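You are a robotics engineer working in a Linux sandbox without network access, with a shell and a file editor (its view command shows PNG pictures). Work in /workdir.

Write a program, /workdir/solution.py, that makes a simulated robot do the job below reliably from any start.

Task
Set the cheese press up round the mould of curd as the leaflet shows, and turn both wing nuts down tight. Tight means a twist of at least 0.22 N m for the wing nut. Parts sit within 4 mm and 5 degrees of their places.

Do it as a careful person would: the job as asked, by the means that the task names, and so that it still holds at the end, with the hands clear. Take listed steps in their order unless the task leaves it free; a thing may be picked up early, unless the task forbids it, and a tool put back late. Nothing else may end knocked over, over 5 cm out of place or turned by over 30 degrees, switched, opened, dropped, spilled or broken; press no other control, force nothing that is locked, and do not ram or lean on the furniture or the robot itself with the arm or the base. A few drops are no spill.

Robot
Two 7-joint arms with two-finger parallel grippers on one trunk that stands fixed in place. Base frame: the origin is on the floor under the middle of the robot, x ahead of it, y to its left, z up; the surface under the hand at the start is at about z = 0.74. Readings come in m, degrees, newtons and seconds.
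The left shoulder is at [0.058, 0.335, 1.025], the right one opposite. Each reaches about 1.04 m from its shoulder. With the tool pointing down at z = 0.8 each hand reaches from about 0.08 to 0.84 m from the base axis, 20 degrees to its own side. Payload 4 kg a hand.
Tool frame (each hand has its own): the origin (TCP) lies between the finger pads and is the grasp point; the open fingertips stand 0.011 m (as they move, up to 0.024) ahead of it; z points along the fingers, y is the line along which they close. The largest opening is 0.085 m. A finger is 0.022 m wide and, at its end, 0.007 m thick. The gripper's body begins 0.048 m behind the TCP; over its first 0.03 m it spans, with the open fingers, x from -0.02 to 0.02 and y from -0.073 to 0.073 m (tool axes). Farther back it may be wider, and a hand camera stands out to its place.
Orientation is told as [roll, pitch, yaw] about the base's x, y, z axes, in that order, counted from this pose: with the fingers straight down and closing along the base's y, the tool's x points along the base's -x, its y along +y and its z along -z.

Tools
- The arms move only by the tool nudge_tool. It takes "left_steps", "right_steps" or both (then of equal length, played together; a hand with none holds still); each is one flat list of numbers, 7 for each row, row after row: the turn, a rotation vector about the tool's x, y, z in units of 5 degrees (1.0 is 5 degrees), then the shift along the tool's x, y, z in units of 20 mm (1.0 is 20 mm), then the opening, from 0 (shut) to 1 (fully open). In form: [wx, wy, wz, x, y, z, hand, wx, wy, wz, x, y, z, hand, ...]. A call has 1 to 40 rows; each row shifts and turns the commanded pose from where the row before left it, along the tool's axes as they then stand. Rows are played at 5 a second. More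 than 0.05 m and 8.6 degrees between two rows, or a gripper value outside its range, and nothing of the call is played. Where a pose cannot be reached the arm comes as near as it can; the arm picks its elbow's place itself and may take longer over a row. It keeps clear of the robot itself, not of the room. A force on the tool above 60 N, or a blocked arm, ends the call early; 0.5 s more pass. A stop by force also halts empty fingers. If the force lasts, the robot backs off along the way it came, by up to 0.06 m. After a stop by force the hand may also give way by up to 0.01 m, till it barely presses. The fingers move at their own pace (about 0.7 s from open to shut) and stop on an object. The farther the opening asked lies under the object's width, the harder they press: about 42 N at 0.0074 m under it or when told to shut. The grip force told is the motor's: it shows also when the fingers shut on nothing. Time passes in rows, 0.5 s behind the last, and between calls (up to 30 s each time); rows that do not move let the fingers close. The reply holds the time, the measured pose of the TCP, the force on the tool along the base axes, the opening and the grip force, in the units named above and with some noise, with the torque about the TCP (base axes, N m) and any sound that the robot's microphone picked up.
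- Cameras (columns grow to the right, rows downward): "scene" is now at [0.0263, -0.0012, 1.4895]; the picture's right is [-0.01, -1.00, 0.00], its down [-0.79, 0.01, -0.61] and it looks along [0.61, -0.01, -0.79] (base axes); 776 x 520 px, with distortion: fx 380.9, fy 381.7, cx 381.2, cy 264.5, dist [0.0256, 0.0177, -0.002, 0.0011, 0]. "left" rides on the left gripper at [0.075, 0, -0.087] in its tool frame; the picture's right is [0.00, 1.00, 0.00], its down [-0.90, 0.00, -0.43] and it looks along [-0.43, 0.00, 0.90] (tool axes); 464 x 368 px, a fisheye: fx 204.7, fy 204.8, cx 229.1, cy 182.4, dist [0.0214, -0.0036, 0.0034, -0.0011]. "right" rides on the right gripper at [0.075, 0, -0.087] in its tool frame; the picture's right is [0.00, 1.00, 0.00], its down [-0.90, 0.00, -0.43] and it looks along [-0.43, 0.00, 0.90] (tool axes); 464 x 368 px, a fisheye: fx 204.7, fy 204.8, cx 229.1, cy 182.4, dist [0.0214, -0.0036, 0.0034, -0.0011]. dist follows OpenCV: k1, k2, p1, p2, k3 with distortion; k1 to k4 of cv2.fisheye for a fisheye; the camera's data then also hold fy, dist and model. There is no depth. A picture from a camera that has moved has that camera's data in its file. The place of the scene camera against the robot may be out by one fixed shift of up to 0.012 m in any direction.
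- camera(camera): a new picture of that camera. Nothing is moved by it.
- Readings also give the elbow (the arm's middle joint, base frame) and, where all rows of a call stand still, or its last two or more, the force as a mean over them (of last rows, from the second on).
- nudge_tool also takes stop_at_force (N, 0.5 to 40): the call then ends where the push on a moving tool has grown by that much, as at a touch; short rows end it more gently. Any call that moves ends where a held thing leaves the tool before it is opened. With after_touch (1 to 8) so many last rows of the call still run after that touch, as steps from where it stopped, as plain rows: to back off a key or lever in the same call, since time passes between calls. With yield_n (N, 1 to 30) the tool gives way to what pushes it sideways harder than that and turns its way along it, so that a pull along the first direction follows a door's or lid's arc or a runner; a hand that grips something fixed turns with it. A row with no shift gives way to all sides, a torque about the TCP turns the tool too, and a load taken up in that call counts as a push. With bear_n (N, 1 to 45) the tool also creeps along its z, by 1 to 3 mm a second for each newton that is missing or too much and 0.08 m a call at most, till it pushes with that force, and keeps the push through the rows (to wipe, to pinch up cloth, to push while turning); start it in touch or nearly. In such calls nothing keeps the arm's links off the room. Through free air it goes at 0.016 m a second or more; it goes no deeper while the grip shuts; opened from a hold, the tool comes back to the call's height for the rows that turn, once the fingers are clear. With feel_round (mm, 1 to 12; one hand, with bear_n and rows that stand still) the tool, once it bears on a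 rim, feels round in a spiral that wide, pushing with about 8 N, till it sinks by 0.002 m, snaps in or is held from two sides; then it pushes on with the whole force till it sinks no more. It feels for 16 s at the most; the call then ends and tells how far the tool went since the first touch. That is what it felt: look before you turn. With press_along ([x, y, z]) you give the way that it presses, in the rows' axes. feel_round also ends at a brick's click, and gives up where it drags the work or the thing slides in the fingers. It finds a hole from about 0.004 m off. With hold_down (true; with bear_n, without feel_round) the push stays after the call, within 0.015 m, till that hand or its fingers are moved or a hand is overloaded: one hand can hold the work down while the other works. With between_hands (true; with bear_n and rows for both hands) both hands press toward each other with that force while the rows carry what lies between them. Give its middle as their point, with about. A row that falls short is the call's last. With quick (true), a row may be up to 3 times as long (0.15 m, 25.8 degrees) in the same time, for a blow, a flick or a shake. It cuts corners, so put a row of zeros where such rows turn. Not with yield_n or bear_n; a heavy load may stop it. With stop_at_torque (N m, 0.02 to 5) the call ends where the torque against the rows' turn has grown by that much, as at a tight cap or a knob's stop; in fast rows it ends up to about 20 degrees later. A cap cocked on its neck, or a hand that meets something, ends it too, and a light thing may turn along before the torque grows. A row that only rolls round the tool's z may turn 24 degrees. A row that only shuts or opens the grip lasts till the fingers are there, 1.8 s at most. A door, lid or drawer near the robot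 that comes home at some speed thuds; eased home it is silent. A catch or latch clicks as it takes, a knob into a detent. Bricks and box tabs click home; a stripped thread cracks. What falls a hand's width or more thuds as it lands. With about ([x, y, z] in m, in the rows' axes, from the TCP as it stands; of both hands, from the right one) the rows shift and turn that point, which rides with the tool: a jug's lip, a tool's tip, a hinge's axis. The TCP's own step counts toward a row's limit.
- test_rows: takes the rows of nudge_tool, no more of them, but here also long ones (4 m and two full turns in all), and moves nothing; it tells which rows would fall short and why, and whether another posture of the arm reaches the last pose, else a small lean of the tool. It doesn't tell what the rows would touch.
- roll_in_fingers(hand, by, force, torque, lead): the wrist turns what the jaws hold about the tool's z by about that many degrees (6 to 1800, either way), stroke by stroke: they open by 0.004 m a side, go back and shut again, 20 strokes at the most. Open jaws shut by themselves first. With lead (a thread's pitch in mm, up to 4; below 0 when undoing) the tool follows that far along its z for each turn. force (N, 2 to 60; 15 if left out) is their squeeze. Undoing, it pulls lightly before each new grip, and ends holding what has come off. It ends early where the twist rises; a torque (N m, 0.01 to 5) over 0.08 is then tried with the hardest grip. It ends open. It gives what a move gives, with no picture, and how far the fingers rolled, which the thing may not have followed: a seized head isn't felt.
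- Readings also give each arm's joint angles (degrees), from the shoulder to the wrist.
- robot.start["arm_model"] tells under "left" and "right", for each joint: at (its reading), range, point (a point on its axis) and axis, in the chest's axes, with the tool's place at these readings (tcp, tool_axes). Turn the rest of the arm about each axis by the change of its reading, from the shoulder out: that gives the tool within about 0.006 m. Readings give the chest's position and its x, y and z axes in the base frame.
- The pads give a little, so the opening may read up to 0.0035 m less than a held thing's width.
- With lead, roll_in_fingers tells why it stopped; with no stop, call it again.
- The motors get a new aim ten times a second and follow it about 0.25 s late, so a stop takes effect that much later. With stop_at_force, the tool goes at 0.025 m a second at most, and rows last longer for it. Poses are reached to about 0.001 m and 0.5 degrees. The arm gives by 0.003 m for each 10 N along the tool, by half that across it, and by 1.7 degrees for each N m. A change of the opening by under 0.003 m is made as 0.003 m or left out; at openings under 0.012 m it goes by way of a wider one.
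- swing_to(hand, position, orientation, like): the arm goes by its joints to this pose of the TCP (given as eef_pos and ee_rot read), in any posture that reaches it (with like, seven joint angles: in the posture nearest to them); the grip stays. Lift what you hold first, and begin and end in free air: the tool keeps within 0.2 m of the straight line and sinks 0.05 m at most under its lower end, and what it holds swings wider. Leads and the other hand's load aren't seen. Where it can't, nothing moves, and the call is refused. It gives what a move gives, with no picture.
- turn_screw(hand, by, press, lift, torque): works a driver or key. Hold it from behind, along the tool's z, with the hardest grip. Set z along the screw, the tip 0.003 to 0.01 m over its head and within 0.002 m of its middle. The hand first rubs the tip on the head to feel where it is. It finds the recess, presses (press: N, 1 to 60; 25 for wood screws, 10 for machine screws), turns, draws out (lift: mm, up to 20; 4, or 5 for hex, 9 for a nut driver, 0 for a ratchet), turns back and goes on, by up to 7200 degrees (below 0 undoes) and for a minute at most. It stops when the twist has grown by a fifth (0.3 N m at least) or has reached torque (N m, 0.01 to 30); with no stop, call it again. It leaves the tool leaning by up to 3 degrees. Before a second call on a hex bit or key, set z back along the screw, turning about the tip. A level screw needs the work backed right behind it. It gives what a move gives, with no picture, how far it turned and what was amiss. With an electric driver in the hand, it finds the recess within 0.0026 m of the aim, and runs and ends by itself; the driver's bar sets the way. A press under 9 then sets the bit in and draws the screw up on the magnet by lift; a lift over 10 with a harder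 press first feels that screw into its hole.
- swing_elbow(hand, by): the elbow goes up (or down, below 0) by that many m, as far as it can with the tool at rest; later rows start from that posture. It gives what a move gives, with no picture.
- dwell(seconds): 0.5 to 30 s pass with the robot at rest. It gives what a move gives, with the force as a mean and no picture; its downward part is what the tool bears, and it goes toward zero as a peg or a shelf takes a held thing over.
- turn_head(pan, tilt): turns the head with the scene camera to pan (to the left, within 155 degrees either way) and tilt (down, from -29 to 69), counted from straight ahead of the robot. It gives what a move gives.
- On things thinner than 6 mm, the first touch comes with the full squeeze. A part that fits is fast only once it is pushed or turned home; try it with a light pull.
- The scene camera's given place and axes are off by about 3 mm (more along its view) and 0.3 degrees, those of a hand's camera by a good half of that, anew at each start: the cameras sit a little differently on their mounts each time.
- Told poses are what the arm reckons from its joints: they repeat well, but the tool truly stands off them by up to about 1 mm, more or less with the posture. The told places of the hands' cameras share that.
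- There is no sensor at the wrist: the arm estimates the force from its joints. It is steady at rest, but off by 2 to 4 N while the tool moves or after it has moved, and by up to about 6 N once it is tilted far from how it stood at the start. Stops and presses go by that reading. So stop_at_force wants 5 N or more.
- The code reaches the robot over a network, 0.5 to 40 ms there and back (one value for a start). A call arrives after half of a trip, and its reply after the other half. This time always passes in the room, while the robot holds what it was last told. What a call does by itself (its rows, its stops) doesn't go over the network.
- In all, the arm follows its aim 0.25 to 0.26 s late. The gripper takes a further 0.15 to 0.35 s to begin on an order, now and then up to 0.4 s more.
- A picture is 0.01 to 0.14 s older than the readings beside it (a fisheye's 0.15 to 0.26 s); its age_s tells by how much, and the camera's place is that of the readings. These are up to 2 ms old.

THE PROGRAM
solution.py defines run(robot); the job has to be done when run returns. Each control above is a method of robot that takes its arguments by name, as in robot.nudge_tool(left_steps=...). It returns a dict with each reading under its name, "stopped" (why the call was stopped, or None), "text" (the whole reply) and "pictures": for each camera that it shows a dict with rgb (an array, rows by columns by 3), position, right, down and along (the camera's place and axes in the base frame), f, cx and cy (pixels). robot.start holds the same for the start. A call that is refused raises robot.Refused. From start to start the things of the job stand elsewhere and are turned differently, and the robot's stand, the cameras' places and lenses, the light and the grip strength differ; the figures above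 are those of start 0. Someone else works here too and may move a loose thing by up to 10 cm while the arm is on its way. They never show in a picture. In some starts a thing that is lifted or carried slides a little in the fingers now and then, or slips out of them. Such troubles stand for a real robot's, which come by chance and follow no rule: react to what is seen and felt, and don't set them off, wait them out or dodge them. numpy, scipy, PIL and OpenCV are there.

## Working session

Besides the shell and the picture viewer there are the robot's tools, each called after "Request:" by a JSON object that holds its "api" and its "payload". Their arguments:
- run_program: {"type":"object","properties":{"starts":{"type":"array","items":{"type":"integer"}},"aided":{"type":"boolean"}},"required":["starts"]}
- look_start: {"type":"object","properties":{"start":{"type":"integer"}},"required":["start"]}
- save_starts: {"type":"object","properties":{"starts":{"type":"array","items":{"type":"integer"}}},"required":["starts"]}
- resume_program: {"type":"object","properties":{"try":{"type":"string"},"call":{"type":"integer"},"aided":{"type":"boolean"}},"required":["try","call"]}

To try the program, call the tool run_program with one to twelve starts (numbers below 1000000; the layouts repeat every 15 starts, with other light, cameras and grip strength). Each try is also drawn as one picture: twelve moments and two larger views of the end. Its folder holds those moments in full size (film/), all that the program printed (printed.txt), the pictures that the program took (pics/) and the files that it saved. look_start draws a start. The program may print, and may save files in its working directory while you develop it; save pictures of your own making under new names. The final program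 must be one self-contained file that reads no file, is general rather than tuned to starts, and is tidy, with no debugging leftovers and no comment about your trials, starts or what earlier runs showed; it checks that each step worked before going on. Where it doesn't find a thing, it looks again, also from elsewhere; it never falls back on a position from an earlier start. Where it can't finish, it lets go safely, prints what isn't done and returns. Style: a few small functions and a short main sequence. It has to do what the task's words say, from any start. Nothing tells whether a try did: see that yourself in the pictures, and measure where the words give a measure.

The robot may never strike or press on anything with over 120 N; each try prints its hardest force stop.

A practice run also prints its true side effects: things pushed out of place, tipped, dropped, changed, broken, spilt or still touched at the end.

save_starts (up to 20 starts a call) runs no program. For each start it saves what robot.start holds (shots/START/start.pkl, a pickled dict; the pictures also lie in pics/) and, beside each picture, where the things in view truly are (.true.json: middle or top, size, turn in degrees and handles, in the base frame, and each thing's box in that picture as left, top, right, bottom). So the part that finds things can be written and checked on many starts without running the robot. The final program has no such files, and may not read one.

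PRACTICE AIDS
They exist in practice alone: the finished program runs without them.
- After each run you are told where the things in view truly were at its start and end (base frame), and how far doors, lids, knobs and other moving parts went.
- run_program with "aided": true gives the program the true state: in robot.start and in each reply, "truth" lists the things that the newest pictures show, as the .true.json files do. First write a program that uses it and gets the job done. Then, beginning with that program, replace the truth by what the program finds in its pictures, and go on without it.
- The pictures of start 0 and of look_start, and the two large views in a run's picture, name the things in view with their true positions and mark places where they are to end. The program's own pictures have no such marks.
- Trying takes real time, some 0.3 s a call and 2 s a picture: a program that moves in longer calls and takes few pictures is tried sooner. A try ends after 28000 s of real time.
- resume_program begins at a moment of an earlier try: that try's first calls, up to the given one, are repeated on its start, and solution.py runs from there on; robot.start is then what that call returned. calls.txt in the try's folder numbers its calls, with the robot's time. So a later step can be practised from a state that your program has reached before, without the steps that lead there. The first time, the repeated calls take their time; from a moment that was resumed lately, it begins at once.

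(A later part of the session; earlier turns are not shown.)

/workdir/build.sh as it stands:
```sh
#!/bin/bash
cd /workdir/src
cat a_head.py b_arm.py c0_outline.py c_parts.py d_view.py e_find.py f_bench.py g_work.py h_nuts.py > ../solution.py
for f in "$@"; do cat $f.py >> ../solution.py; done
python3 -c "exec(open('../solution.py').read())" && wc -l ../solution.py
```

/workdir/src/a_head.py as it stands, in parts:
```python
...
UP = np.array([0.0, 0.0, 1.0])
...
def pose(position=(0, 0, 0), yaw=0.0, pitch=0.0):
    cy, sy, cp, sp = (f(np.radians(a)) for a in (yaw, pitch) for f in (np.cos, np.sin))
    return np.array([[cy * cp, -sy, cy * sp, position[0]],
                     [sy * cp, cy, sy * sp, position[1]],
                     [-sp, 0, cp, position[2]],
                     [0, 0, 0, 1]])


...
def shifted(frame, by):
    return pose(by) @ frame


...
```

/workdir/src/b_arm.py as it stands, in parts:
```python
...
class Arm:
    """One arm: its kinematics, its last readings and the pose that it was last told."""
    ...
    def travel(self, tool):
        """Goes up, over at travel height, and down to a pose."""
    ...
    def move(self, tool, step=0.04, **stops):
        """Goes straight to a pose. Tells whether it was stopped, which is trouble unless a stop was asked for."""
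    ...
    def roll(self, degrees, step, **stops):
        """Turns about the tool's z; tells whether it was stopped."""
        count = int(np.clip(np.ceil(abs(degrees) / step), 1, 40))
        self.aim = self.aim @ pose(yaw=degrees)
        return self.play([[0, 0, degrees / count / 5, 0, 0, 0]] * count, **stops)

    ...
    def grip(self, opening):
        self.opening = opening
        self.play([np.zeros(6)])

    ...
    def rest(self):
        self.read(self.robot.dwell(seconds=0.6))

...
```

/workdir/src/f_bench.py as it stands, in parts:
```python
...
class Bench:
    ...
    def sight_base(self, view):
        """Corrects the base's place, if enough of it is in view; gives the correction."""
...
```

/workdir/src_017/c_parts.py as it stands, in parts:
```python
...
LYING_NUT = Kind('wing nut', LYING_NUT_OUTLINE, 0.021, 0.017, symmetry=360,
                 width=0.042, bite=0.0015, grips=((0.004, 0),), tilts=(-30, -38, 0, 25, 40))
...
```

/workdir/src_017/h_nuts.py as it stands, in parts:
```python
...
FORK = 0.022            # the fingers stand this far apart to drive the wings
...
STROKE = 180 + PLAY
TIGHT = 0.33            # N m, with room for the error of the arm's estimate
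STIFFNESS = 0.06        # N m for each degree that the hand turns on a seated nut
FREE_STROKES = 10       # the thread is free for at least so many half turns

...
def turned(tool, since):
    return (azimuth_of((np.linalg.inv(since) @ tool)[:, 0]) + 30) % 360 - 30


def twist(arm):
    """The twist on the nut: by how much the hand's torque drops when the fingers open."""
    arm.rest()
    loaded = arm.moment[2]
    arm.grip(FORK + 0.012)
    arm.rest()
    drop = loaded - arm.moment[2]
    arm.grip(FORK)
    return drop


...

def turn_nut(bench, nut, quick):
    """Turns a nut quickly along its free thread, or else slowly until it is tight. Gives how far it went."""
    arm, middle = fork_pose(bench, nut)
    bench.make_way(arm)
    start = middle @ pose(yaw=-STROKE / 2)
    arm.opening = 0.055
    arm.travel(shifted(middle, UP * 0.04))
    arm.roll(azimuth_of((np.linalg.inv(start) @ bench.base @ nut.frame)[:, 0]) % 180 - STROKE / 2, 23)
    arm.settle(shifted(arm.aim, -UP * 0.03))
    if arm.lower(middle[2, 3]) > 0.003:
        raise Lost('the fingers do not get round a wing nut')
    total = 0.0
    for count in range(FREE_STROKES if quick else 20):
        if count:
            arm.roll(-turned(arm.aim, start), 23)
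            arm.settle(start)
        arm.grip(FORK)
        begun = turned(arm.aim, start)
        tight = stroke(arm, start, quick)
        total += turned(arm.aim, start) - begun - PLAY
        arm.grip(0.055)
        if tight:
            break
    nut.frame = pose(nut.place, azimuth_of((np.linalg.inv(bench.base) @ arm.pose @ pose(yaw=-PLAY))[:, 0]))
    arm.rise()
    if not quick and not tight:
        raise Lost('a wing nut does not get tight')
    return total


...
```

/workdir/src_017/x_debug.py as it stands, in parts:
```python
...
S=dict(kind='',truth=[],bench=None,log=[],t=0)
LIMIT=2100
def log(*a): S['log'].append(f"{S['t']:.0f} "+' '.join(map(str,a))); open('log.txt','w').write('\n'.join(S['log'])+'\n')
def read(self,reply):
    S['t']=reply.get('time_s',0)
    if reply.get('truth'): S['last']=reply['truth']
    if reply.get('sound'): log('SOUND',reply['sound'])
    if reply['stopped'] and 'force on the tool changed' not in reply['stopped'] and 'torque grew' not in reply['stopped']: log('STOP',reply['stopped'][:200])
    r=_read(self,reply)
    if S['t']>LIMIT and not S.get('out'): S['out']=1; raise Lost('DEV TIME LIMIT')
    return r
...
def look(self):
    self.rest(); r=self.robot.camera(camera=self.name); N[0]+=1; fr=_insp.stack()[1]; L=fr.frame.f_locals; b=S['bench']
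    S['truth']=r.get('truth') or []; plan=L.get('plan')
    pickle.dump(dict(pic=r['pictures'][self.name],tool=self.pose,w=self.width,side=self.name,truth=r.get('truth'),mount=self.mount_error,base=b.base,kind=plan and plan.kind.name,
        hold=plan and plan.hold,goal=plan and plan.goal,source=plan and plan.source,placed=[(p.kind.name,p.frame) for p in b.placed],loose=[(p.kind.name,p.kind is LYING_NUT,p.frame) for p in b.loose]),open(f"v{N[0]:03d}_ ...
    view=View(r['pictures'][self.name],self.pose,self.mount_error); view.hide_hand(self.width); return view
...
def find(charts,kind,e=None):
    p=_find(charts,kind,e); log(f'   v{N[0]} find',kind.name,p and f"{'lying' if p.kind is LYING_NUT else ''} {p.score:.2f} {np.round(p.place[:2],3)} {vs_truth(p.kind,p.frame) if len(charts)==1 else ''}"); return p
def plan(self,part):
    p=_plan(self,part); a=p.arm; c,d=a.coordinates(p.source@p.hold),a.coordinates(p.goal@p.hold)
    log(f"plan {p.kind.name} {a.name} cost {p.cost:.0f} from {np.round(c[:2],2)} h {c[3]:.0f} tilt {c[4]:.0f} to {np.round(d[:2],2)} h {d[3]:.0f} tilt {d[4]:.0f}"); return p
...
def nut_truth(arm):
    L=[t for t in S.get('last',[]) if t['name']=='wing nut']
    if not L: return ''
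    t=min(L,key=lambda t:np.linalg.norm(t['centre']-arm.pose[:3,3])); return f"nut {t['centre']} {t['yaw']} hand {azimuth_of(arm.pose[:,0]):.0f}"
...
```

```bash
cd /workdir; python3 - <<'E'
def sub(f,a,b,n=1):
    s=open('src/'+f).read(); assert s.count(a)>=1,(f,a); open('src/'+f,'w').write(s.replace(a,b) if n==0 else s.replace(a,b,n))
def between(f,a,b,new):
    s=open('src/'+f).read(); i=s.index(a); j=s.index(b,i) if b else len(s); open('src/'+f,'w').write(s[:i]+new+s[j:])
sub('h_nuts.py','STIFFNESS = 0.06        # N m for each degree that the hand turns on a seated nut\n','')
between('h_nuts.py','def twist(','def turn_nut(','''def twist(arm, tool):
    """Turns on to a pose and gives the twist on the nut: by how much the hand's torque drops as the fingers open."""
    for _ in range(3):
        if not arm.roll(turned(tool, arm.aim), 1.5):
            break
    arm.rest()
    loaded = arm.moment[2]
    arm.grip(FORK + 0.012)
    arm.rest()
    return loaded - arm.moment[2]


def pull_tight(arm):
    """Turns on by small steps as long as the nut resists; tells whether it is tight."""
    stop = arm.aim
    for further in (1, 2.5, 4, 5.5, 7):
        felt = twist(arm, stop @ pose(yaw=further))
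        if felt > TIGHT:
            return True
        arm.roll(-6, 3)
        arm.grip(FORK)
        if further > 1 and felt < 0.13:
            break
    return False


def stroke(arm, start, quick):
    """Turns to the end of a stroke, or until the nut is tight, which it tells."""
    pace, limit = (15, 0.7) if quick else (1.5, 0.27)
    for _ in range(16):
        left = STROKE - turned(arm.aim, start)
        if left > 1 and arm.roll(min(left, 40 * pace), pace, stop_at_torque=limit) and pull_tight(arm):
            return True
    return False


''')
sub('h_nuts.py','''    start = middle @ pose(yaw=-STROKE / 2)
    arm.opening = 0.055
    arm.travel(shifted(middle, UP * 0.04))
''','''    arm.opening = 0.055
    arm.travel(shifted(middle, UP * 0.04))
    middle = bench.sight_base(arm.look()) @ middle
    start = middle @ pose(yaw=-STROKE / 2)
    arm.move(shifted(middle, UP * 0.04))
''')
sub('x_debug.py','''def twist(arm):
    w=arm.width; r=_twist(arm); log(f'   twist {r:.2f} w {w}',nut_truth(arm)); return r''','''def twist(arm,tool):
    w=arm.width; r=_twist(arm,tool); log(f'   twist {r:.2f} w {w}',nut_truth(arm)); return r
_feel=Arm.feel_round
def feel_round(self):
    p=self.pose[:3,3]; _feel(self); log('   feel',np.round((self.pose[:3,3]-p)*1000,1),(self.reply['stopped'] or '')[30:110])
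Arm.feel_round=feel_round''')
sub('x_debug.py',"and 'torque grew' not in reply['stopped']","and 'torque grew' not in reply['stopped'] and 'sank and' not in reply['stopped']")
sub('x_debug.py',"(p.kind.name,p.kind is LYING_NUT,p.frame)","(p.kind.name,p.kind in UPR,p.frame)")
sub('x_debug.py',"'lying' if p.kind is LYING_NUT else ''","'lying' if p.kind in UPR else ''")
sub('x_debug.py',"plan=L.get('plan')","plan=L.get('plan'); part=L.get('part')")
sub('x_debug.py',"kind=plan and plan.kind.name,","kind=(plan or part) and (plan or part).kind.name,")
sub('x_debug.py',"source=plan and plan.source,","source=plan.source if plan else part and part.frame,")
sub('x_debug.py',"LIMIT=2100","LIMIT=2300")
E
./build.sh x_lib x_debug
```

```text
1326 ../solution.py
```

Request:
{"api": "run_program", "payload": {"starts": [2,3,5,9,12,34,36,38,40,41,43,44], "aided": true}}

```text
start 2: the program ran to its end; ended at 2097 s after 964 calls; force stops 0; side effects: none; picture: runs/020_start2/film.png
truly, at the start (base frame, m): whey dish middle [0.661, 0.174, 0.75], turned 79.0 degrees; cheese mould middle [0.812, -0.476, 0.77], turned -138.0 degrees; yellow pressing disc middle [0.516, 0.145, 0.755], turned -86.0 degrees; red pusher block middle [0.614, -0.226, 0.758], turned -48.0 degrees; wooden pressing bar middle [0.421, 0.143, 0.749], turned -84.0 degrees; metal top bar middle [0.444, -0.121, 0.745], turned -90.0 degrees; spring middle [0.681, 0.332, 0.756], turned 10.0 degrees; brass collar middle [0.437, 0.352, 0.744], turned 36.0 degrees; spring middle [0.58, -0.386, 0.756], turned 158.0 degrees; brass collar middle [0.554, -0.251, 0.744], turned 175.0 degrees; wing nut middle [0.792, 0.191, 0.748], turned -33.0 degrees; wing nut middle [0.618, -0.52,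 0.748], turned 176.0 degrees; cheese press base middle [0.61, -0.05, 0.838], turned -90.0 degrees
truly, at the end (base frame, m): whey dish middle [0.609, -0.051, 0.78], turned -54.0 degrees; cheese mould middle [0.608, -0.051, 0.804], turned -82.0 degrees; yellow pressing disc middle [0.609, -0.051, 0.823], turned -87.0 degrees; red pusher block middle [0.608, -0.051, 0.836], turned -123.0 degrees; wooden pressing bar middle [0.609, -0.052, 0.863], turned -90.0 degrees; metal top bar middle [0.609, -0.051, 0.909], turned -90.0 degrees; spring middle [0.609, 0.038, 0.888], turned -169.0 degrees; brass collar middle [0.61, -0.14, 0.918], turned -134.0 degrees; spring middle [0.608, -0.139, 0.888], turned -38.0 degrees; brass collar middle [0.609, 0.036, 0.918], turned -34.0 degrees; wing nut middle [0.609, 0.037, 0.934], turned -104.0 degrees; wing nut middle [0.675, -0.102, 0.781], turned 57.0 degrees
t 2096.7 Stopped because a wing nut does not get tight. Not done: tightening the wing nuts.

start 3: the program ran to its end; ended at 1607 s after 871 calls; force stops 0; side effects: none; picture: runs/020_start3/film.png
truly, at the start (base frame, m): whey dish middle [0.684, 0.205, 0.75], turned -100.0 degrees; cheese mould middle [0.691, -0.277, 0.77], turned 119.0 degrees; yellow pressing disc middle [0.521, 0.328, 0.755], turned 79.0 degrees; red pusher block middle [0.811, -0.303, 0.758], turned -19.0 degrees; wooden pressing bar middle [0.416, 0.238, 0.749], turned -103.0 degrees; metal top bar middle [0.438, -0.277, 0.745], turned 79.0 degrees; spring middle [0.54, 0.245, 0.756], turned -116.0 degrees; brass collar middle [0.705, 0.354, 0.744], turned -4.0 degrees; spring middle [0.41, 0.002, 0.756], turned 118.0 degrees; brass collar middle [0.547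, -0.179, 0.744], turned 79.0 degrees; wing nut middle [0.623, 0.416, 0.748], turned 96.0 degrees; wing nut middle [0.838, -0.042, 0.748], turned 41.0 degrees; cheese press base middle [0.61, 0.0, 0.838], turned -90.0 degrees
truly, at the end (base frame, m): whey dish middle [0.61, 0.001, 0.78], turned 112.0 degrees; cheese mould middle [0.61, 0.001, 0.804], turned -149.0 degrees; yellow pressing disc middle [0.611, 0.002, 0.823], turned 4.0 degrees; red pusher block middle [0.611, 0.002, 0.836], turned -45.0 degrees; wooden pressing bar middle [0.61, 0.001, 0.863], turned 90.0 degrees; metal top bar middle [0.61, -0.001, 0.909], turned -90.0 degrees; spring middle [0.611, -0.089, 0.888], turned 55.0 degrees; brass collar middle [0.61, -0.089, 0.918], turned -175.0 degrees; spring middle [0.61, 0.089, 0.888], turned -125.0 degrees; brass collar middle [0.61, 0.088, 0.918], turned 81.0 degrees; wing nut middle [0.526, 0.375, 0.748], turned -73.0 degrees; wing nut middle [0.61, 0.088, 0.941], turned -120.0 degrees
t 1606.9 Stopped because the wing nut could not be set in its place. Not done: placing the wing nut, tightening the wing nuts.

start 5: the program ran to its end; ended at 1939 s after 988 calls; force stops 0; side effects: none; picture: runs/020_start5/film.png
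truly, at the start (base frame, m): whey dish middle [0.773, 0.215, 0.75], turned -82.0 degrees; cheese mould middle [0.78, -0.393, 0.77], turned 16.0 degrees; yellow pressing disc middle [0.627, 0.149, 0.755], turned -81.0 degrees; red pusher block middle [0.638, -0.278, 0.758], turned 158.0 degrees; wooden pressing bar middle [0.514, 0.222, 0.749], turned 87.0 degrees; metal top bar middle [0.544, -0.342, 0.745], turned 108.0 degrees; spring middle [0.639, 0.311, 0.756], turned -144.0 degrees; brass collar middle [0.634, 0.254, 0.744], turned 64.0 degrees; spring middle [0.761, -0.3, 0.756], turned 29.0 degrees; brass collar middle [0.606, -0.492, 0.744], turned -48.0 degrees; wing nut middle [0.845, 0.02, 0.748], turned -70.0 degrees; wing nut middle [0.645, -0.379, 0.748], turned 79.0 degrees
truly, at the end (base frame, m): whey dish middle [0.708, -0.049, 0.779], turned -175.0 degrees; cheese mould middle [0.709, -0.048, 0.803], turned 106.0 degrees; yellow pressing disc middle [0.71, -0.048, 0.822], turned -126.0 degrees; red pusher block middle [0.71, -0.048, 0.835], turned 99.0 degrees; wooden pressing bar middle [0.71, -0.049, 0.862], turned 89.0 degrees; metal top bar middle [0.71, -0.05, 0.908], turned -91.0 degrees; spring middle [0.711, 0.039, 0.887], turned 79.0 degrees; brass collar middle [0.711, 0.039, 0.918], turned -72.0 degrees; spring middle [0.708, -0.137, 0.886], turned 74.0 degrees; brass collar middle [0.709, -0.137, 0.917], turned 118.0 degrees; wing nut middle [0.71, 0.038, 0.933], turned -179.0 degrees; wing nut middle [0.709, -0.138, 0.932], turned 174.0 degrees
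t 1939.3 The press is set up and both wing nuts are tight.

start 9: the program ran to its end; ended at 1682 s after 893 calls; force stops 0; side effects: none; picture: runs/020_start9/film.png
truly, at the start (base frame, m): whey dish middle [0.789, 0.318, 0.75], turned -157.0 degrees; cheese mould middle [0.869, -0.1, 0.77], turned -138.0 degrees; yellow pressing disc middle [0.575, 0.411, 0.755], turned 14.0 degrees; red pusher block middle [0.494, 0.018, 0.758], turned 60.0 degrees; wooden pressing bar middle [0.484, 0.211, 0.749], turned 107.0 degrees; metal top bar middle [0.571, -0.148, 0.745], turned -86.0 degrees; spring middle [0.715, 0.472, 0.756], turned -118.0 degrees; brass collar middle [0.654, 0.283, 0.744], turned -66.0 degrees; spring middle [0.606, -0.301, 0.756], turned 127.0 degrees; brass collar middle [0.722, -0.093, 0.744], turned 78.0 degrees; wing nut middle [0.467, 0.518, 0.748], turned -59.0 degrees; wing nut middle [0.726, -0.25, 0.748], turned -99.0 degrees; cheese press base middle [0.66, 0.1, 0.838], turned -90.0 degrees
truly, at the end (base frame, m): whey dish middle [0.66, 0.099, 0.78], turned 114.0 degrees; cheese mould middle [0.658, 0.099, 0.803], turned -154.0 degrees; yellow pressing disc middle [0.659, 0.099, 0.822], turned -63.0 degrees; red pusher block middle [0.659, 0.099, 0.835], turned -46.0 degrees; wooden pressing bar middle [0.659, 0.1, 0.862], turned 89.0 degrees; metal top bar middle [0.659, 0.1, 0.908], turned -91.0 degrees; spring middle [0.661, 0.189, 0.886], turned 74.0 degrees; brass collar middle [0.661, 0.188, 0.916], turned -104.0 degrees; spring middle [0.657, 0.013, 0.887], turned -89.0 degrees; brass collar middle [0.657, 0.012, 0.918], turned -21.0 degrees; wing nut middle [0.661, 0.188, 0.932],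 turned 54.0 degrees; wing nut middle [0.658, 0.012, 0.933], turned 87.0 degrees
t 1682.0 The press is set up and both wing nuts are tight.

start 12: the program ran to its end; ended at 1268 s after 744 calls; force stops 0; side effects: none; picture: runs/020_start12/film.png
truly, at the start (base frame, m): whey dish middle [0.777, 0.31, 0.75], turned -61.0 degrees; cheese mould middle [0.812, -0.19, 0.77], turned -80.0 degrees; yellow pressing disc middle [0.606, 0.28, 0.755], turned -84.0 degrees; red pusher block middle [0.521, -0.222, 0.758], turned 33.0 degrees; wooden pressing bar middle [0.504, 0.222, 0.749], turned -87.0 degrees; metal top bar middle [0.515, -0.052, 0.745], turned -84.0 degrees; spring middle [0.576, 0.124, 0.756], turned 47.0 degrees; brass collar middle [0.794, 0.481, 0.744], turned -180.0 degrees; spring middle [0.598, -0.108, 0.756], turned 139.0 degrees; brass collar middle [0.624, -0.286, 0.744], turned -12.0 degrees; wing nut middle [0.612, 0.423, 0.748], turned 55.0 degrees; wing nut middle [0.513, -0.366, 0.748], turned 77.0 degrees; cheese press base middle [0.71, 0.05, 0.838], turned -90.0 degrees
truly, at the end (base frame, m): whey dish middle [0.709, 0.051, 0.78], turned -152.0 degrees; cheese mould middle [0.709, 0.05, 0.804], turned -3.0 degrees; yellow pressing disc middle [0.71, 0.05, 0.823], turned -143.0 degrees; red pusher block middle [0.71, 0.05, 0.836], turned 94.0 degrees; wooden pressing bar middle [0.71, 0.051, 0.863], turned -90.0 degrees; metal top bar middle [0.709, 0.05, 0.909], turned -90.0 degrees; spring middle [0.711, 0.139, 0.888], turned 61.0 degrees; brass collar middle [0.71, -0.038, 0.918], turned 63.0 degrees; spring middle [0.71, -0.038, 0.888], turned 66.0 degrees; brass collar middle [0.709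, 0.138, 0.918], turned 77.0 degrees; wing nut middle [0.709, 0.138, 0.941], turned 107.0 degrees; wing nut middle [0.501, -0.436, 0.748], turned 80.0 degrees
t 1268.1 Stopped because the wing nut could not be set in its place. Not done: placing the wing nut, tightening the wing nuts.

start 34: the program ran to its end; ended at 1531 s after 863 calls; force stops 0; side effects: none; picture: runs/020_start34/film.png
truly, at the start (base frame, m): whey dish middle [0.717, 0.172, 0.75], turned -134.0 degrees; cheese mould middle [0.813, -0.143, 0.77], turned -16.0 degrees; yellow pressing disc middle [0.524, 0.345, 0.755], turned -173.0 degrees; red pusher block middle [0.839, -0.329, 0.758], turned 8.0 degrees; wooden pressing bar middle [0.464, 0.041, 0.749], turned -81.0 degrees; metal top bar middle [0.557, -0.294, 0.745], turned 99.0 degrees; spring middle [0.66, 0.368, 0.756], turned 19.0 degrees; brass collar middle [0.56, 0.134, 0.744], turned 118.0 degrees; spring middle [0.629, -0.237, 0.756], turned -133.0 degrees; brass collar middle [0.64, -0.321, 0.744], turned 34.0 degrees; wing nut middle [0.728, 0.306, 0.748], turned 178.0 degrees; wing nut middle [0.74, -0.251, 0.748], turned -105.0 degrees; cheese press base middle [0.61, -0.05, 0.838], turned -90.0 degrees; leaflet middle [0.934, 0.169, 0.873], turned -91.0 degrees
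truly, at the end (base frame, m): whey dish middle [0.611, -0.05, 0.78], turned 137.0 degrees; cheese mould middle [0.61, -0.05, 0.803], turned 45.0 degrees; yellow pressing disc middle [0.611, -0.05, 0.822], turned 109.0 degrees; red pusher block middle [0.611, -0.049, 0.835], turned -12.0 degrees; wooden pressing bar middle [0.611, -0.049, 0.862], turned -90.0 degrees; metal top bar middle [0.611, -0.05, 0.908], turned -90.0 degrees; spring middle [0.61, 0.039, 0.887], turned -158.0 degrees; brass collar middle [0.611, 0.038, 0.918], turned -150.0 degrees; spring middle [0.61, -0.138, 0.886], turned -118.0 degrees; brass collar middle [0.61, -0.138, 0.917], turned 62.0 degrees; wing nut middle [0.61, 0.038, 0.933], turned 37.0 degrees; wing nut middle [0.61, -0.138, 0.932], turned -11.0 degrees
t 1531.5 The press is set up and both wing nuts are tight.

start 36: the program ran to its end; ended at 1814 s after 956 calls; force stops 0; side effects: none; picture: runs/020_start36/film.png
truly, at the start (base frame, m): whey dish middle [0.645, 0.166, 0.75], turned -179.0 degrees; cheese mould middle [0.492, -0.27, 0.77], turned -47.0 degrees; yellow pressing disc middle [0.399, 0.238, 0.755], turned -40.0 degrees; red pusher block middle [0.781, -0.289, 0.758], turned 132.0 degrees; wooden pressing bar middle [0.348, 0.031, 0.749], turned 116.0 degrees; metal top bar middle [0.348, -0.281, 0.745], turned -68.0 degrees; spring middle [0.549, 0.259, 0.756], turned -52.0 degrees; brass collar middle [0.484, 0.128, 0.744], turned -63.0 degrees; spring middle [0.602, -0.304, 0.756], turned 1.0 degrees; brass collar middle [0.694, -0.145, 0.744], turned -152.0 degrees; wing nut middle [0.504, 0.384, 0.748], turned -146.0 degrees; wing nut middle [0.477, -0.412, 0.748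], turned 110.0 degrees; cheese press base middle [0.51, -0.05, 0.838], turned -90.0 degrees
truly, at the end (base frame, m): whey dish middle [0.51, -0.049, 0.779], turned 18.0 degrees; cheese mould middle [0.51, -0.048, 0.803], turned 120.0 degrees; yellow pressing disc middle [0.51, -0.048, 0.822], turned -115.0 degrees; red pusher block middle [0.51, -0.048, 0.835], turned 86.0 degrees; wooden pressing bar middle [0.511, -0.049, 0.862], turned 90.0 degrees; metal top bar middle [0.511, -0.049, 0.908], turned -90.0 degrees; spring middle [0.511, 0.039, 0.887], turned 146.0 degrees; brass collar middle [0.511, 0.038, 0.918], turned 58.0 degrees; spring middle [0.51, -0.138, 0.886], turned 99.0 degrees; brass collar middle [0.51, -0.137, 0.916], turned 166.0 degrees; wing nut middle [0.51, -0.138, 0.932], turned 66.0 degrees; wing nut middle [0.511, 0.038, 0.933], turned 98.0 degrees
t 1813.9 The press is set up and both wing nuts are tight.

start 38: the program ran to its end; ended at 1101 s after 616 calls; force stops 0; side effects: none; picture: runs/020_start38/film.png
truly, at the start (base frame, m): whey dish middle [0.637, 0.15, 0.75], turned -1.0 degrees; cheese mould middle [0.746, -0.195, 0.77], turned -2.0 degrees; yellow pressing disc middle [0.477, 0.149, 0.755], turned -40.0 degrees; red pusher block middle [0.495, -0.309, 0.758], turned 8.0 degrees; wooden pressing bar middle [0.364, 0.114, 0.749], turned -89.0 degrees; metal top bar middle [0.357, -0.224, 0.745], turned 90.0 degrees; spring middle [0.542, 0.245, 0.756], turned 175.0 degrees; brass collar middle [0.681, 0.269, 0.744], turned 23.0 degrees; spring middle [0.417, -0.308, 0.756], turned -98.0 degrees; brass collar middle [0.658, -0.421, 0.744], turned -70.0 degrees; wing nut middle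 [0.527, 0.335, 0.748], turned 108.0 degrees; wing nut middle [0.824, -0.419, 0.748], turned -138.0 degrees; cheese press base middle [0.56, -0.1, 0.838], turned -90.0 degrees
truly, at the end (base frame, m): whey dish middle [0.56, -0.1, 0.78], turned -150.0 degrees; cheese mould middle [0.56, -0.099, 0.804], turned 89.0 degrees; yellow pressing disc middle [0.56, -0.101, 0.823], turned 66.0 degrees; red pusher block middle [0.559, -0.1, 0.836], turned 9.0 degrees; wooden pressing bar middle [0.559, -0.1, 0.863], turned -90.0 degrees; metal top bar middle [0.56, -0.101, 0.909], turned -90.0 degrees; spring middle [0.56, -0.189, 0.888], turned 22.0 degrees; brass collar middle [0.56, -0.188, 0.918], turned -114.0 degrees; spring middle [0.56, -0.012, 0.888], turned 90.0 degrees; brass collar middle [0.56, -0.013, 0.918], turned 91.0 degrees; wing nut middle [0.527, 0.335, 0.748], turned 108.0 degrees; wing nut middle [0.824, -0.419, 0.748], turned -138.0 degrees
t 1100.5 Stopped because the wing nut could not be set in its place. Not done: placing the wing nut, placing the wing nut, tightening the wing nuts.

start 40: the program ran to its end; ended at 1606 s after 910 calls; force stops 0; side effects: none; picture: runs/020_start40/film.png
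truly, at the start (base frame, m): whey dish middle [0.73, 0.401, 0.75], turned -92.0 degrees; cheese mould middle [0.455, -0.418, 0.77], turned -152.0 degrees; yellow pressing disc middle [0.632, 0.145, 0.755], turned -86.0 degrees; red pusher block middle [0.656, -0.396, 0.758], turned -98.0 degrees; wooden pressing bar middle [0.596, 0.328, 0.749], turned -72.0 degrees; metal top bar middle [0.452, -0.146, 0.745], turned -107.0 degrees; spring middle [0.826, 0.09, 0.756], turned -166.0 degrees; brass collar middle [0.812, -0.049, 0.744], turned 104.0 degrees; spring middle [0.631, -0.311, 0.756], turned -119.0 degrees; brass collar middle [0.724, -0.288, 0.744], turned 120.0 degrees; wing nut middle [0.508, 0.291, 0.748], turned 123.0 degrees; wing nut middle [0.631, -0.227, 0.748], turned 10.0 degrees; cheese press base middle [0.61, -0.05, 0.838], turned -90.0 degrees
truly, at the end (base frame, m): whey dish middle [0.61, -0.049, 0.78], turned 180.0 degrees; cheese mould middle [0.609, -0.049, 0.803], turned 26.0 degrees; yellow pressing disc middle [0.609, -0.05, 0.822], turned 5.0 degrees; red pusher block middle [0.61, -0.05, 0.835], turned -23.0 degrees; wooden pressing bar middle [0.61, -0.049, 0.862], turned -90.0 degrees; metal top bar middle [0.611, -0.049, 0.908], turned -90.0 degrees; spring middle [0.61, -0.138, 0.886], turned 102.0 degrees; brass collar middle [0.61, 0.038, 0.918], turned -159.0 degrees; spring middle [0.61, 0.039, 0.887], turned -91.0 degrees; brass collar middle [0.61, -0.138, 0.917], turned 150.0 degrees; wing nut middle [0.61, 0.038, 0.933], turned 59.0 degrees; wing nut middle [0.609, -0.138, 0.932], turned 159.0 degrees
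truly, parts that move: goods wagon rear wheel turns from 0 (shut) to 360 (open) degrees: -0 at the start, -0 to -0 on the way, -0 at the end; milk wagon rear wheel turns from 0 (shut) to 360 (open) degrees: -0 at the start, -0 to -0 on the way, -0 at the end
t 1606.0 The press is set up and both wing nuts are tight.

start 41: the program ran to its end; ended at 1754 s after 923 calls; force stops 0; side effects: none; picture: runs/020_start41/film.png
truly, at the start (base frame, m): whey dish middle [0.625, 0.237, 0.75], turned -95.0 degrees; cheese mould middle [0.663, -0.197, 0.77], turned -76.0 degrees; yellow pressing disc middle [0.471, 0.185, 0.755], turned -103.0 degrees; red pusher block middle [0.429, -0.068, 0.758], turned -133.0 degrees; wooden pressing bar middle [0.355, 0.145, 0.749], turned -86.0 degrees; metal top bar middle [0.432, -0.225, 0.745], turned 85.0 degrees; spring middle [0.35, 0.337, 0.756], turned 87.0 degrees; brass collar middle [0.65, 0.436, 0.744], turned -137.0 degrees; spring middle [0.685, -0.036, 0.756], turned 79.0 degrees; brass collar middle [0.513, -0.381, 0.744], turned -62.0 degrees; wing nut middle [0.468, 0.342, 0.748], turned -139.0 degrees; wing nut middle [0.553, -0.279, 0.748], turned 18.0 degrees; cheese press base middle [0.56, 0.0, 0.838], turned -90.0 degrees
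truly, at the end (base frame, m): whey dish middle [0.561, 0.002, 0.78], turned 101.0 degrees; cheese mould middle [0.56, 0.002, 0.803], turned 14.0 degrees; yellow pressing disc middle [0.56, 0.001, 0.822], turned -119.0 degrees; red pusher block middle [0.561, 0.001, 0.835], turned -142.0 degrees; wooden pressing bar middle [0.561, 0.001, 0.862], turned -91.0 degrees; metal top bar middle [0.56, 0.002, 0.908], turned -91.0 degrees; spring middle [0.558, -0.088, 0.886], turned -139.0 degrees; brass collar middle [0.56, -0.086, 0.917], turned 22.0 degrees; spring middle [0.562, 0.089, 0.887], turned -27.0 degrees; brass collar middle [0.562, 0.089, 0.918], turned 125.0 degrees; wing nut middle [0.562, 0.089, 0.933], turned 60.0 degrees; wing nut middle [0.559, -0.087, 0.932], turned 168.0 degrees
t 1754.3 The press is set up and both wing nuts are tight.

start 43: the program ran to its end; ended at 1559 s after 827 calls; force stops 0; side effects: none; picture: runs/020_start43/film.png
truly, at the start (base frame, m): whey dish middle [0.516, 0.112, 0.75], turned -18.0 degrees; cheese mould middle [0.742, -0.503, 0.77], turned 121.0 degrees; yellow pressing disc middle [0.411, 0.287, 0.755], turned -74.0 degrees; red pusher block middle [0.838, -0.16, 0.758], turned -119.0 degrees; wooden pressing bar middle [0.369, 0.017, 0.749], turned -72.0 degrees; metal top bar middle [0.401, -0.286, 0.745], turned -99.0 degrees; spring middle [0.69, 0.271, 0.756], turned -66.0 degrees; brass collar middle [0.726, -0.052, 0.744], turned -59.0 degrees; spring middle [0.533, -0.531, 0.756], turned 119.0 degrees; brass collar middle [0.62, -0.437, 0.744], turned 96.0 degrees; wing nut middle [0.535, 0.256, 0.748], turned -95.0 degrees; wing nut middle [0.603, -0.508, 0.748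], turned 172.0 degrees; cheese press base middle [0.56, -0.1, 0.838], turned -90.0 degrees
truly, at the end (base frame, m): whey dish middle [0.561, -0.099, 0.779], turned -16.0 degrees; cheese mould middle [0.56, -0.1, 0.803], turned -146.0 degrees; yellow pressing disc middle [0.56, -0.1, 0.822], turned -164.0 degrees; red pusher block middle [0.561, -0.1, 0.835], turned -119.0 degrees; wooden pressing bar middle [0.561, -0.099, 0.862], turned -90.0 degrees; metal top bar middle [0.56, -0.099, 0.908], turned 90.0 degrees; spring middle [0.56, -0.189, 0.886], turned 158.0 degrees; brass collar middle [0.561, -0.012, 0.918], turned 177.0 degrees; spring middle [0.561, -0.011, 0.887], turned -61.0 degrees; brass collar middle [0.561, -0.187, 0.917], turned -97.0 degrees; wing nut middle [0.56, -0.188, 0.932], turned 51.0 degrees; wing nut middle [0.56, -0.012, 0.933], turned 91.0 degrees
t 1558.7 The press is set up and both wing nuts are tight.

start 44: the program ran to its end; ended at 1625 s after 888 calls; force stops 0; side effects: none; picture: runs/020_start44/film.png
truly, at the start (base frame, m): whey dish middle [0.724, 0.225, 0.75], turned -104.0 degrees; cheese mould middle [0.761, -0.391, 0.77], turned 120.0 degrees; yellow pressing disc middle [0.547, 0.333, 0.755], turned 21.0 degrees; red pusher block middle [0.836, -0.069, 0.758], turned -164.0 degrees; wooden pressing bar middle [0.468, 0.096, 0.749], turned -86.0 degrees; metal top bar middle [0.561, -0.284, 0.745], turned 146.0 degrees; spring middle [0.524, 0.173, 0.756], turned 91.0 degrees; brass collar middle [0.651, 0.469, 0.744], turned 28.0 degrees; spring middle [0.646, -0.392, 0.756], turned 58.0 degrees; brass collar middle [0.534, -0.059, 0.744], turned 113.0 degrees; wing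 nut middle [0.687, 0.404, 0.748], turned -82.0 degrees; wing nut middle [0.467, -0.107, 0.748], turned -13.0 degrees; cheese press base middle [0.66, 0.0, 0.838], turned -90.0 degrees
truly, at the end (base frame, m): whey dish middle [0.66, 0.001, 0.779], turned 165.0 degrees; cheese mould middle [0.66, 0.0, 0.803], turned -148.0 degrees; yellow pressing disc middle [0.66, 0.001, 0.822], turned -54.0 degrees; red pusher block middle [0.66, 0.002, 0.835], turned -178.0 degrees; wooden pressing bar middle [0.66, 0.001, 0.862], turned -90.0 degrees; metal top bar middle [0.661, 0.0, 0.908], turned -90.0 degrees; spring middle [0.661, 0.089, 0.887], turned 75.0 degrees; brass collar middle [0.661, 0.088, 0.918], turned -152.0 degrees; spring middle [0.659, -0.087, 0.886], turned -136.0 degrees; brass collar middle [0.66, -0.087, 0.917], turned 8.0 degrees; wing nut middle [0.66, -0.088, 0.932], turned 145.0 degrees; wing nut middle [0.66, 0.088, 0.933], turned 142.0 degrees
t 1624.9 The press is set up and both wing nuts are tight.
```

```bash
cd /workdir; for s in 38 12; do echo "=== $s"; awk '/PLACED brass/{n++} n>=2' runs/020_start$s/log.txt | cut -c1-150 | head -60; done
```

```text
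=== 38
646 PLACED brass collar [-86.6   0.1 174. ]
658    v47 find wing nut lying 0.75 [0.528 0.336] err [0.6 0.9 0.3] truetilt 90
658 plan wing nut left cost 4 from [0.54 0.34] h 17 tilt -38 to [0.52 0.32] h 75 tilt 52
675    lower pick_up short -0.2 F [ 2.1 -0.2  2. ] w 0.0623 xy [564.1 353.4]
681 Trying again: the fingers missed the wing nut.
690    v48 find wing nut lying 0.80 [0.528 0.336] err [0.6 0.7 0.3] truetilt 90
690 plan wing nut left cost 4 from [0.54 0.34] h 17 tilt -38 to [0.52 0.32] h 75 tilt 52
707    lower pick_up short -0.0 F [-0.1  1.5  1. ] w 0.0619 xy [565.3 353.9]
713 Trying again: the fingers missed the wing nut.
722    v49 find wing nut lying 0.79 [0.528 0.336] err [0.9 1.1 0.3] truetilt 90
722 plan wing nut left cost 4 from [0.54 0.34] h 16 tilt -38 to [0.52 0.32] h 75 tilt 52
739    lower pick_up short 0.8 F [1.5 1.1 2.5] w 0.0619 xy [564.4 353.5]
745 Trying again: the fingers missed the wing nut.
754    v50 find wing nut lying 0.80 [0.528 0.336] err [0.5 0.7 0.3] truetilt 90
754 plan wing nut left cost 4 from [0.54 0.34] h 17 tilt -38 to [0.52 0.32] h 75 tilt 52
770    lower pick_up short 0.9 F [0.3 0.6 1.2] w 0.0619 xy [567.6 352.6]
777 Trying again: the fingers missed the wing nut.
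787    v51 find wing nut lying 0.80 [0.527 0.336] err [0.3 0.8 0.3] truetilt 90
787 plan wing nut left cost 4 from [0.54 0.34] h 17 tilt -38 to [0.52 0.32] h 75 tilt 52
804    lower pick_up short 0.5 F [0.6 1.  1.4] w 0.0619 xy [567.1 353.4]
810 Trying again: the fingers missed the wing nut.
819    v52 find wing nut lying 0.78 [0.528 0.336] err [0.6 1.2 0.3] truetilt 90
819 plan wing nut left cost 4 from [0.54 0.34] h 17 tilt -38 to [0.52 0.32] h 75 tilt 52
836    lower pick_up short 1.0 F [ 1.2  1.  -0.2] w 0.0623 xy [566.8 353.6]
842 Trying again: the fingers missed the wing nut.
851    v53 find wing nut lying 0.80 [0.528 0.336] err [0.8 0.8 0.3] truetilt 90
851 plan wing nut left cost 4 from [0.54 0.34] h 17 tilt -38 to [0.52 0.32] h 75 tilt 52
868    lower pick_up short -0.5 F [1.6 1.3 1.3] w 0.0623 xy [564.1 353.5]
874 Trying again: the fingers missed the wing nut.
883    v54 find wing nut lying 0.76 [0.528 0.336] err [0.7 0.8 0.3] truetilt 90
883 plan wing nut left cost 4 from [0.54 0.34] h 17 tilt -38 to [0.52 0.32] h 75 tilt 52
899    lower pick_up short 0.7 F [1.1 2.1 1. ] w 0.0616 xy [566.7 353.2]
905 Trying again: the fingers missed the wing nut.
914    v55 find wing nut lying 0.76 [0.527 0.336] err [0.4 0.9 0.3] truetilt 90
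914 plan wing nut left cost 4 from [0.54 0.34] h 17 tilt -38 to [0.52 0.32] h 75 tilt 52
930    lower pick_up short 1.4 F [0.9 0.2 2.2] w 0.0619 xy [564.7 353.4]
936 Trying again: the fingers missed the wing nut.
944    v56 find wing nut lying 0.78 [0.528 0.336] err [0.6 0.8 0.3] truetilt 90
944 plan wing nut left cost 4 from [0.54 0.34] h 17 tilt -38 to [0.52 0.32] h 75 tilt 52
961    lower pick_up short -0.6 F [2.5 1.4 1.2] w 0.0619 xy [564.5 353.2]
967 Trying again: the fingers missed the wing nut.
975    v57 find wing nut lying 0.79 [0.528 0.336] err [0.7 0.8 0.3] truetilt 90
975 plan wing nut left cost 4 from [0.54 0.34] h 17 tilt -38 to [0.52 0.32] h 75 tilt 52
992    lower pick_up short 0.4 F [-0.3 -0.7  0.2] w 0.0616 xy [566.9 353.3]
998 Trying again: the fingers missed the wing nut.
1007    v58 find wing nut lying 0.78 [0.528 0.336] err [0.5 1.  0.3] truetilt 90
1007 plan wing nut left cost 4 from [0.54 0.34] h 16 tilt -38 to [0.52 0.32] h 75 tilt 52
1023    lower pick_up short -0.4 F [ 2.2  0.1 -0.1] w 0.0616 xy [565.2 351.5]
1029 Trying again: the fingers missed the wing nut.
1039    v59 find wing nut lying 0.75 [0.527 0.336] err [0.4 1.2 0.3] truetilt 90
1039 plan wing nut left cost 4 from [0.54 0.34] h 16 tilt -38 to [0.52 0.32] h 75 tilt 52
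1057    lower pick_up short 0.9 F [1.2 1.3 2.4] w 0.0616 xy [564.  352.4]
1063 Trying again: the fingers missed the wing nut.
1071    v60 find wing nut lying 0.75 [0.527 0.336] err [0.3 0.6 0.3] truetilt 90
1071 plan wing nut left cost 4 from [0.54 0.34] h 16 tilt -38 to [0.52 0.32] h 75 tilt 52
1087    lower pick_up short 0.5 F [ 0.7 -0.5  1.8] w 0.0619 xy [564.8 353. ]
1094 Trying again: the fingers missed the wing nut.
1094 Stopped because the wing nut could not be set in its place. Not done: placing the wing nut, placing the wing nut, tightening the wing nuts.
1100 cpu 48
=== 12
616 PLACED brass collar [-88.    0.1 174. ]
632    v49 find wing nut lying 0.77 [ 0.512 -0.365] err [-1.1  0.7  0.3] truetilt 90
632 plan wing nut right cost 4 from [ 0.52 -0.37] h -10 tilt -38 to [ 0.51 -0.35] h -90 tilt 52
649    lower pick_up short -0.3 F [-0.3 -0.4 -0.2] w 0.0623 xy [ 548.1 -379.5]
655 Trying again: the fingers missed the wing nut.
665    v50 find wing nut lying 0.48 [ 0.501 -0.437] err [-0.  -1.3  0.3] truetilt 90
685    v51 find wing nut lying 0.78 [0.612 0.423] err [0.3 0.4 0.3] truetilt 90
685 plan wing nut left cost 3 from [0.62 0.42] h -34 tilt -30 to [0.61 0.41] h 90 tilt 60
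704    lower pick_up short -0.6 F [0.4 2.3 3.4] w 0.0623 xy [620.1 419.2]
728    lower set_down short 1.8 F [-0.6  0.9  5.3] w 0.0418 xy [612.1 405.1]
731 plan wing nut left cost 1 from [0.61 0.42] h -0 tilt 10 to [0.71 0.14] h -75 tilt 10
745    v52 find wing nut  0.83 [0.614 0.422] err [ 1.6 -0.3  0. ] truetilt 0 yaw -0.9
750    lower pick_up short 0.8 F [0.2 0.  0.6] w 0.0363 xy [612.3 422.2]
762    v53 held wing nut m 0.53 vis 0.97 moved [-0.3  1.2 -0. ] tilt 0.1 err [-0.5 -1.1  0.1] truetilt 0 yaw -1.2
762    v53 sight_base press base m 0.73 vis 0.86 moved [-0.9  0.5  0. ] tilt 0.0 err [-1.3 -0.6  0. ] truetilt 0 yaw -0.2
762    v53 tip rod m 0.78 vis 1.00 moved [ 0.3 -0.5  0. ] tilt 0.0 err [-0.7 -1.1]
764    v54 held wing nut m 0.49 vis 0.96 moved [-0.5  0.9  0.2] tilt 0.0 err [-0.2 -2.2  1.5] truetilt 0 yaw -1.2
764    v54 sight_base press base m 0.74 vis 0.82 moved [-0.  -0.1  0. ] tilt 0.0 err [-1.3 -0.7  0. ] truetilt 0 yaw -0.3
764    v54 tip rod m 0.63 vis 1.00 moved [-0.3 -0.4  0. ] tilt 0.0 err [-1.3 -1. ]
768    lower work_in short -0.4 F [ 2.9 -0.3  1.3] w 0.0167 xy [708.8 138. ]
774    v55 inspect wing nut m 0.59 vis 1.00 moved [-0.3 -0.1  0. ] tilt 0.0 err [-0.2 -0.8  0. ] truetilt 0 yaw 1.7
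774    v55 sight_base press base m 0.73 vis 0.86 moved [0.1 0.2 0. ] tilt 0.0 err [-1.3 -0.4  0. ] truetilt 0 yaw 0.1
774 PLACED wing nut [ 87.6  -0.2 190. ]
791    v56 find wing nut lying 0.89 [ 0.501 -0.435] err [0.2 1.  0.3] truetilt 90
791 plan wing nut right cost 4 from [ 0.51 -0.44] h -9 tilt -38 to [ 0.5  -0.42] h -90 tilt 52
809    lower pick_up short 2.0 F [-1.1 -1.4  1.6] w 0.062 xy [ 539.5 -454.6]
814 Trying again: the fingers missed the wing nut.
825    v57 find wing nut lying 0.89 [ 0.501 -0.434] err [0.2 1.7 0.3] truetilt 90
825 plan wing nut right cost 4 from [ 0.51 -0.44] h -11 tilt -38 to [ 0.5  -0.42] h -90 tilt 52
842    lower pick_up short -0.1 F [ 0.5 -0.3 -0.7] w 0.0623 xy [ 537.9 -454.4]
848 Trying again: the fingers missed the wing nut.
859    v58 find wing nut lying 0.91 [ 0.501 -0.435] err [0.2 1.2 0.3] truetilt 90
859 plan wing nut right cost 4 from [ 0.51 -0.44] h -9 tilt -38 to [ 0.5  -0.42] h -90 tilt 52
877    lower pick_up short -0.4 F [-0.4  0.1 -0.7] w 0.062 xy [ 540.3 -453.6]
882 Trying again: the fingers missed the wing nut.
893    v59 find wing nut lying 0.88 [ 0.501 -0.435] err [-0.1  1.4  0.3] truetilt 90
893 plan wing nut right cost 4 from [ 0.51 -0.44] h -8 tilt -38 to [ 0.5  -0.42] h -90 tilt 52
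910    lower pick_up short 1.5 F [ 1.4 -0.8 -0.2] w 0.062 xy [ 539.4 -453.1]
917 Trying again: the fingers missed the wing nut.
928    v60 find wing nut lying 0.90 [ 0.501 -0.435] err [0.  1.4 0.3] truetilt 90
928 plan wing nut right cost 4 from [ 0.51 -0.44] h -9 tilt -38 to [ 0.5  -0.42] h -90 tilt 52
946    lower pick_up short 0.4 F [-0.2 -1.4 -0.3] w 0.0623 xy [ 538.4 -453.6]
952 Trying again: the fingers missed the wing nut.
964    v61 find wing nut lying 0.89 [ 0.501 -0.434] err [0.5 1.5 0.3] truetilt 90
964 plan wing nut right cost 4 from [ 0.51 -0.44] h -12 tilt -38 to [ 0.5  -0.42] h -90 tilt 52
982    lower pick_up short 0.2 F [-0.4 -0.3  0.4] w 0.062 xy [ 538.1 -454.4]
987 Trying again: the fingers missed the wing nut.
998    v62 find wing nut lying 0.89 [ 0.501 -0.435] err [0.1 1.4 0.3] truetilt 90
998 plan wing nut right cost 4 from [ 0.51 -0.44] h -9 tilt -38 to [ 0.5  -0.42] h -90 tilt 52
1016    lower pick_up short 0.1 F [-0.3  1.   1.2] w 0.062 xy [ 539.  -452.6]
1022 Trying again: the fingers missed the wing nut.
1032    v63 find wing nut lying 0.88 [ 0.501 -0.435] err [0.1 1.4 0.3] truetilt 90
1032 plan wing nut right cost 4 from [ 0.51 -0.44] h -8 tilt -38 to [ 0.5  -0.42] h -90 tilt 52
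1050    lower pick_up short 0.6 F [ 0.8  0.2 -0.7] w 0.0629 xy [ 539.5 -452.8]
1055 Trying again: the fingers missed the wing nut.
1066    v64 find wing nut lying 0.90 [ 0.501 -0.435] err [0.  1.3 0.3] truetilt 90
1066 plan wing nut right cost 4 from [ 0.51 -0.44] h -10 tilt -38 to [ 0.5  -0.42] h -90 tilt 52
1084    lower pick_up short -0.1 F [-0.1 -0.9  0.9] w 0.0617 xy [ 538.3 -453.7]
1090 Trying again: the fingers missed the wing nut.
1100    v65 find wing nut lying 0.90 [ 0.501 -0.435] err [0.4 1.3 0.3] truetilt 90
```

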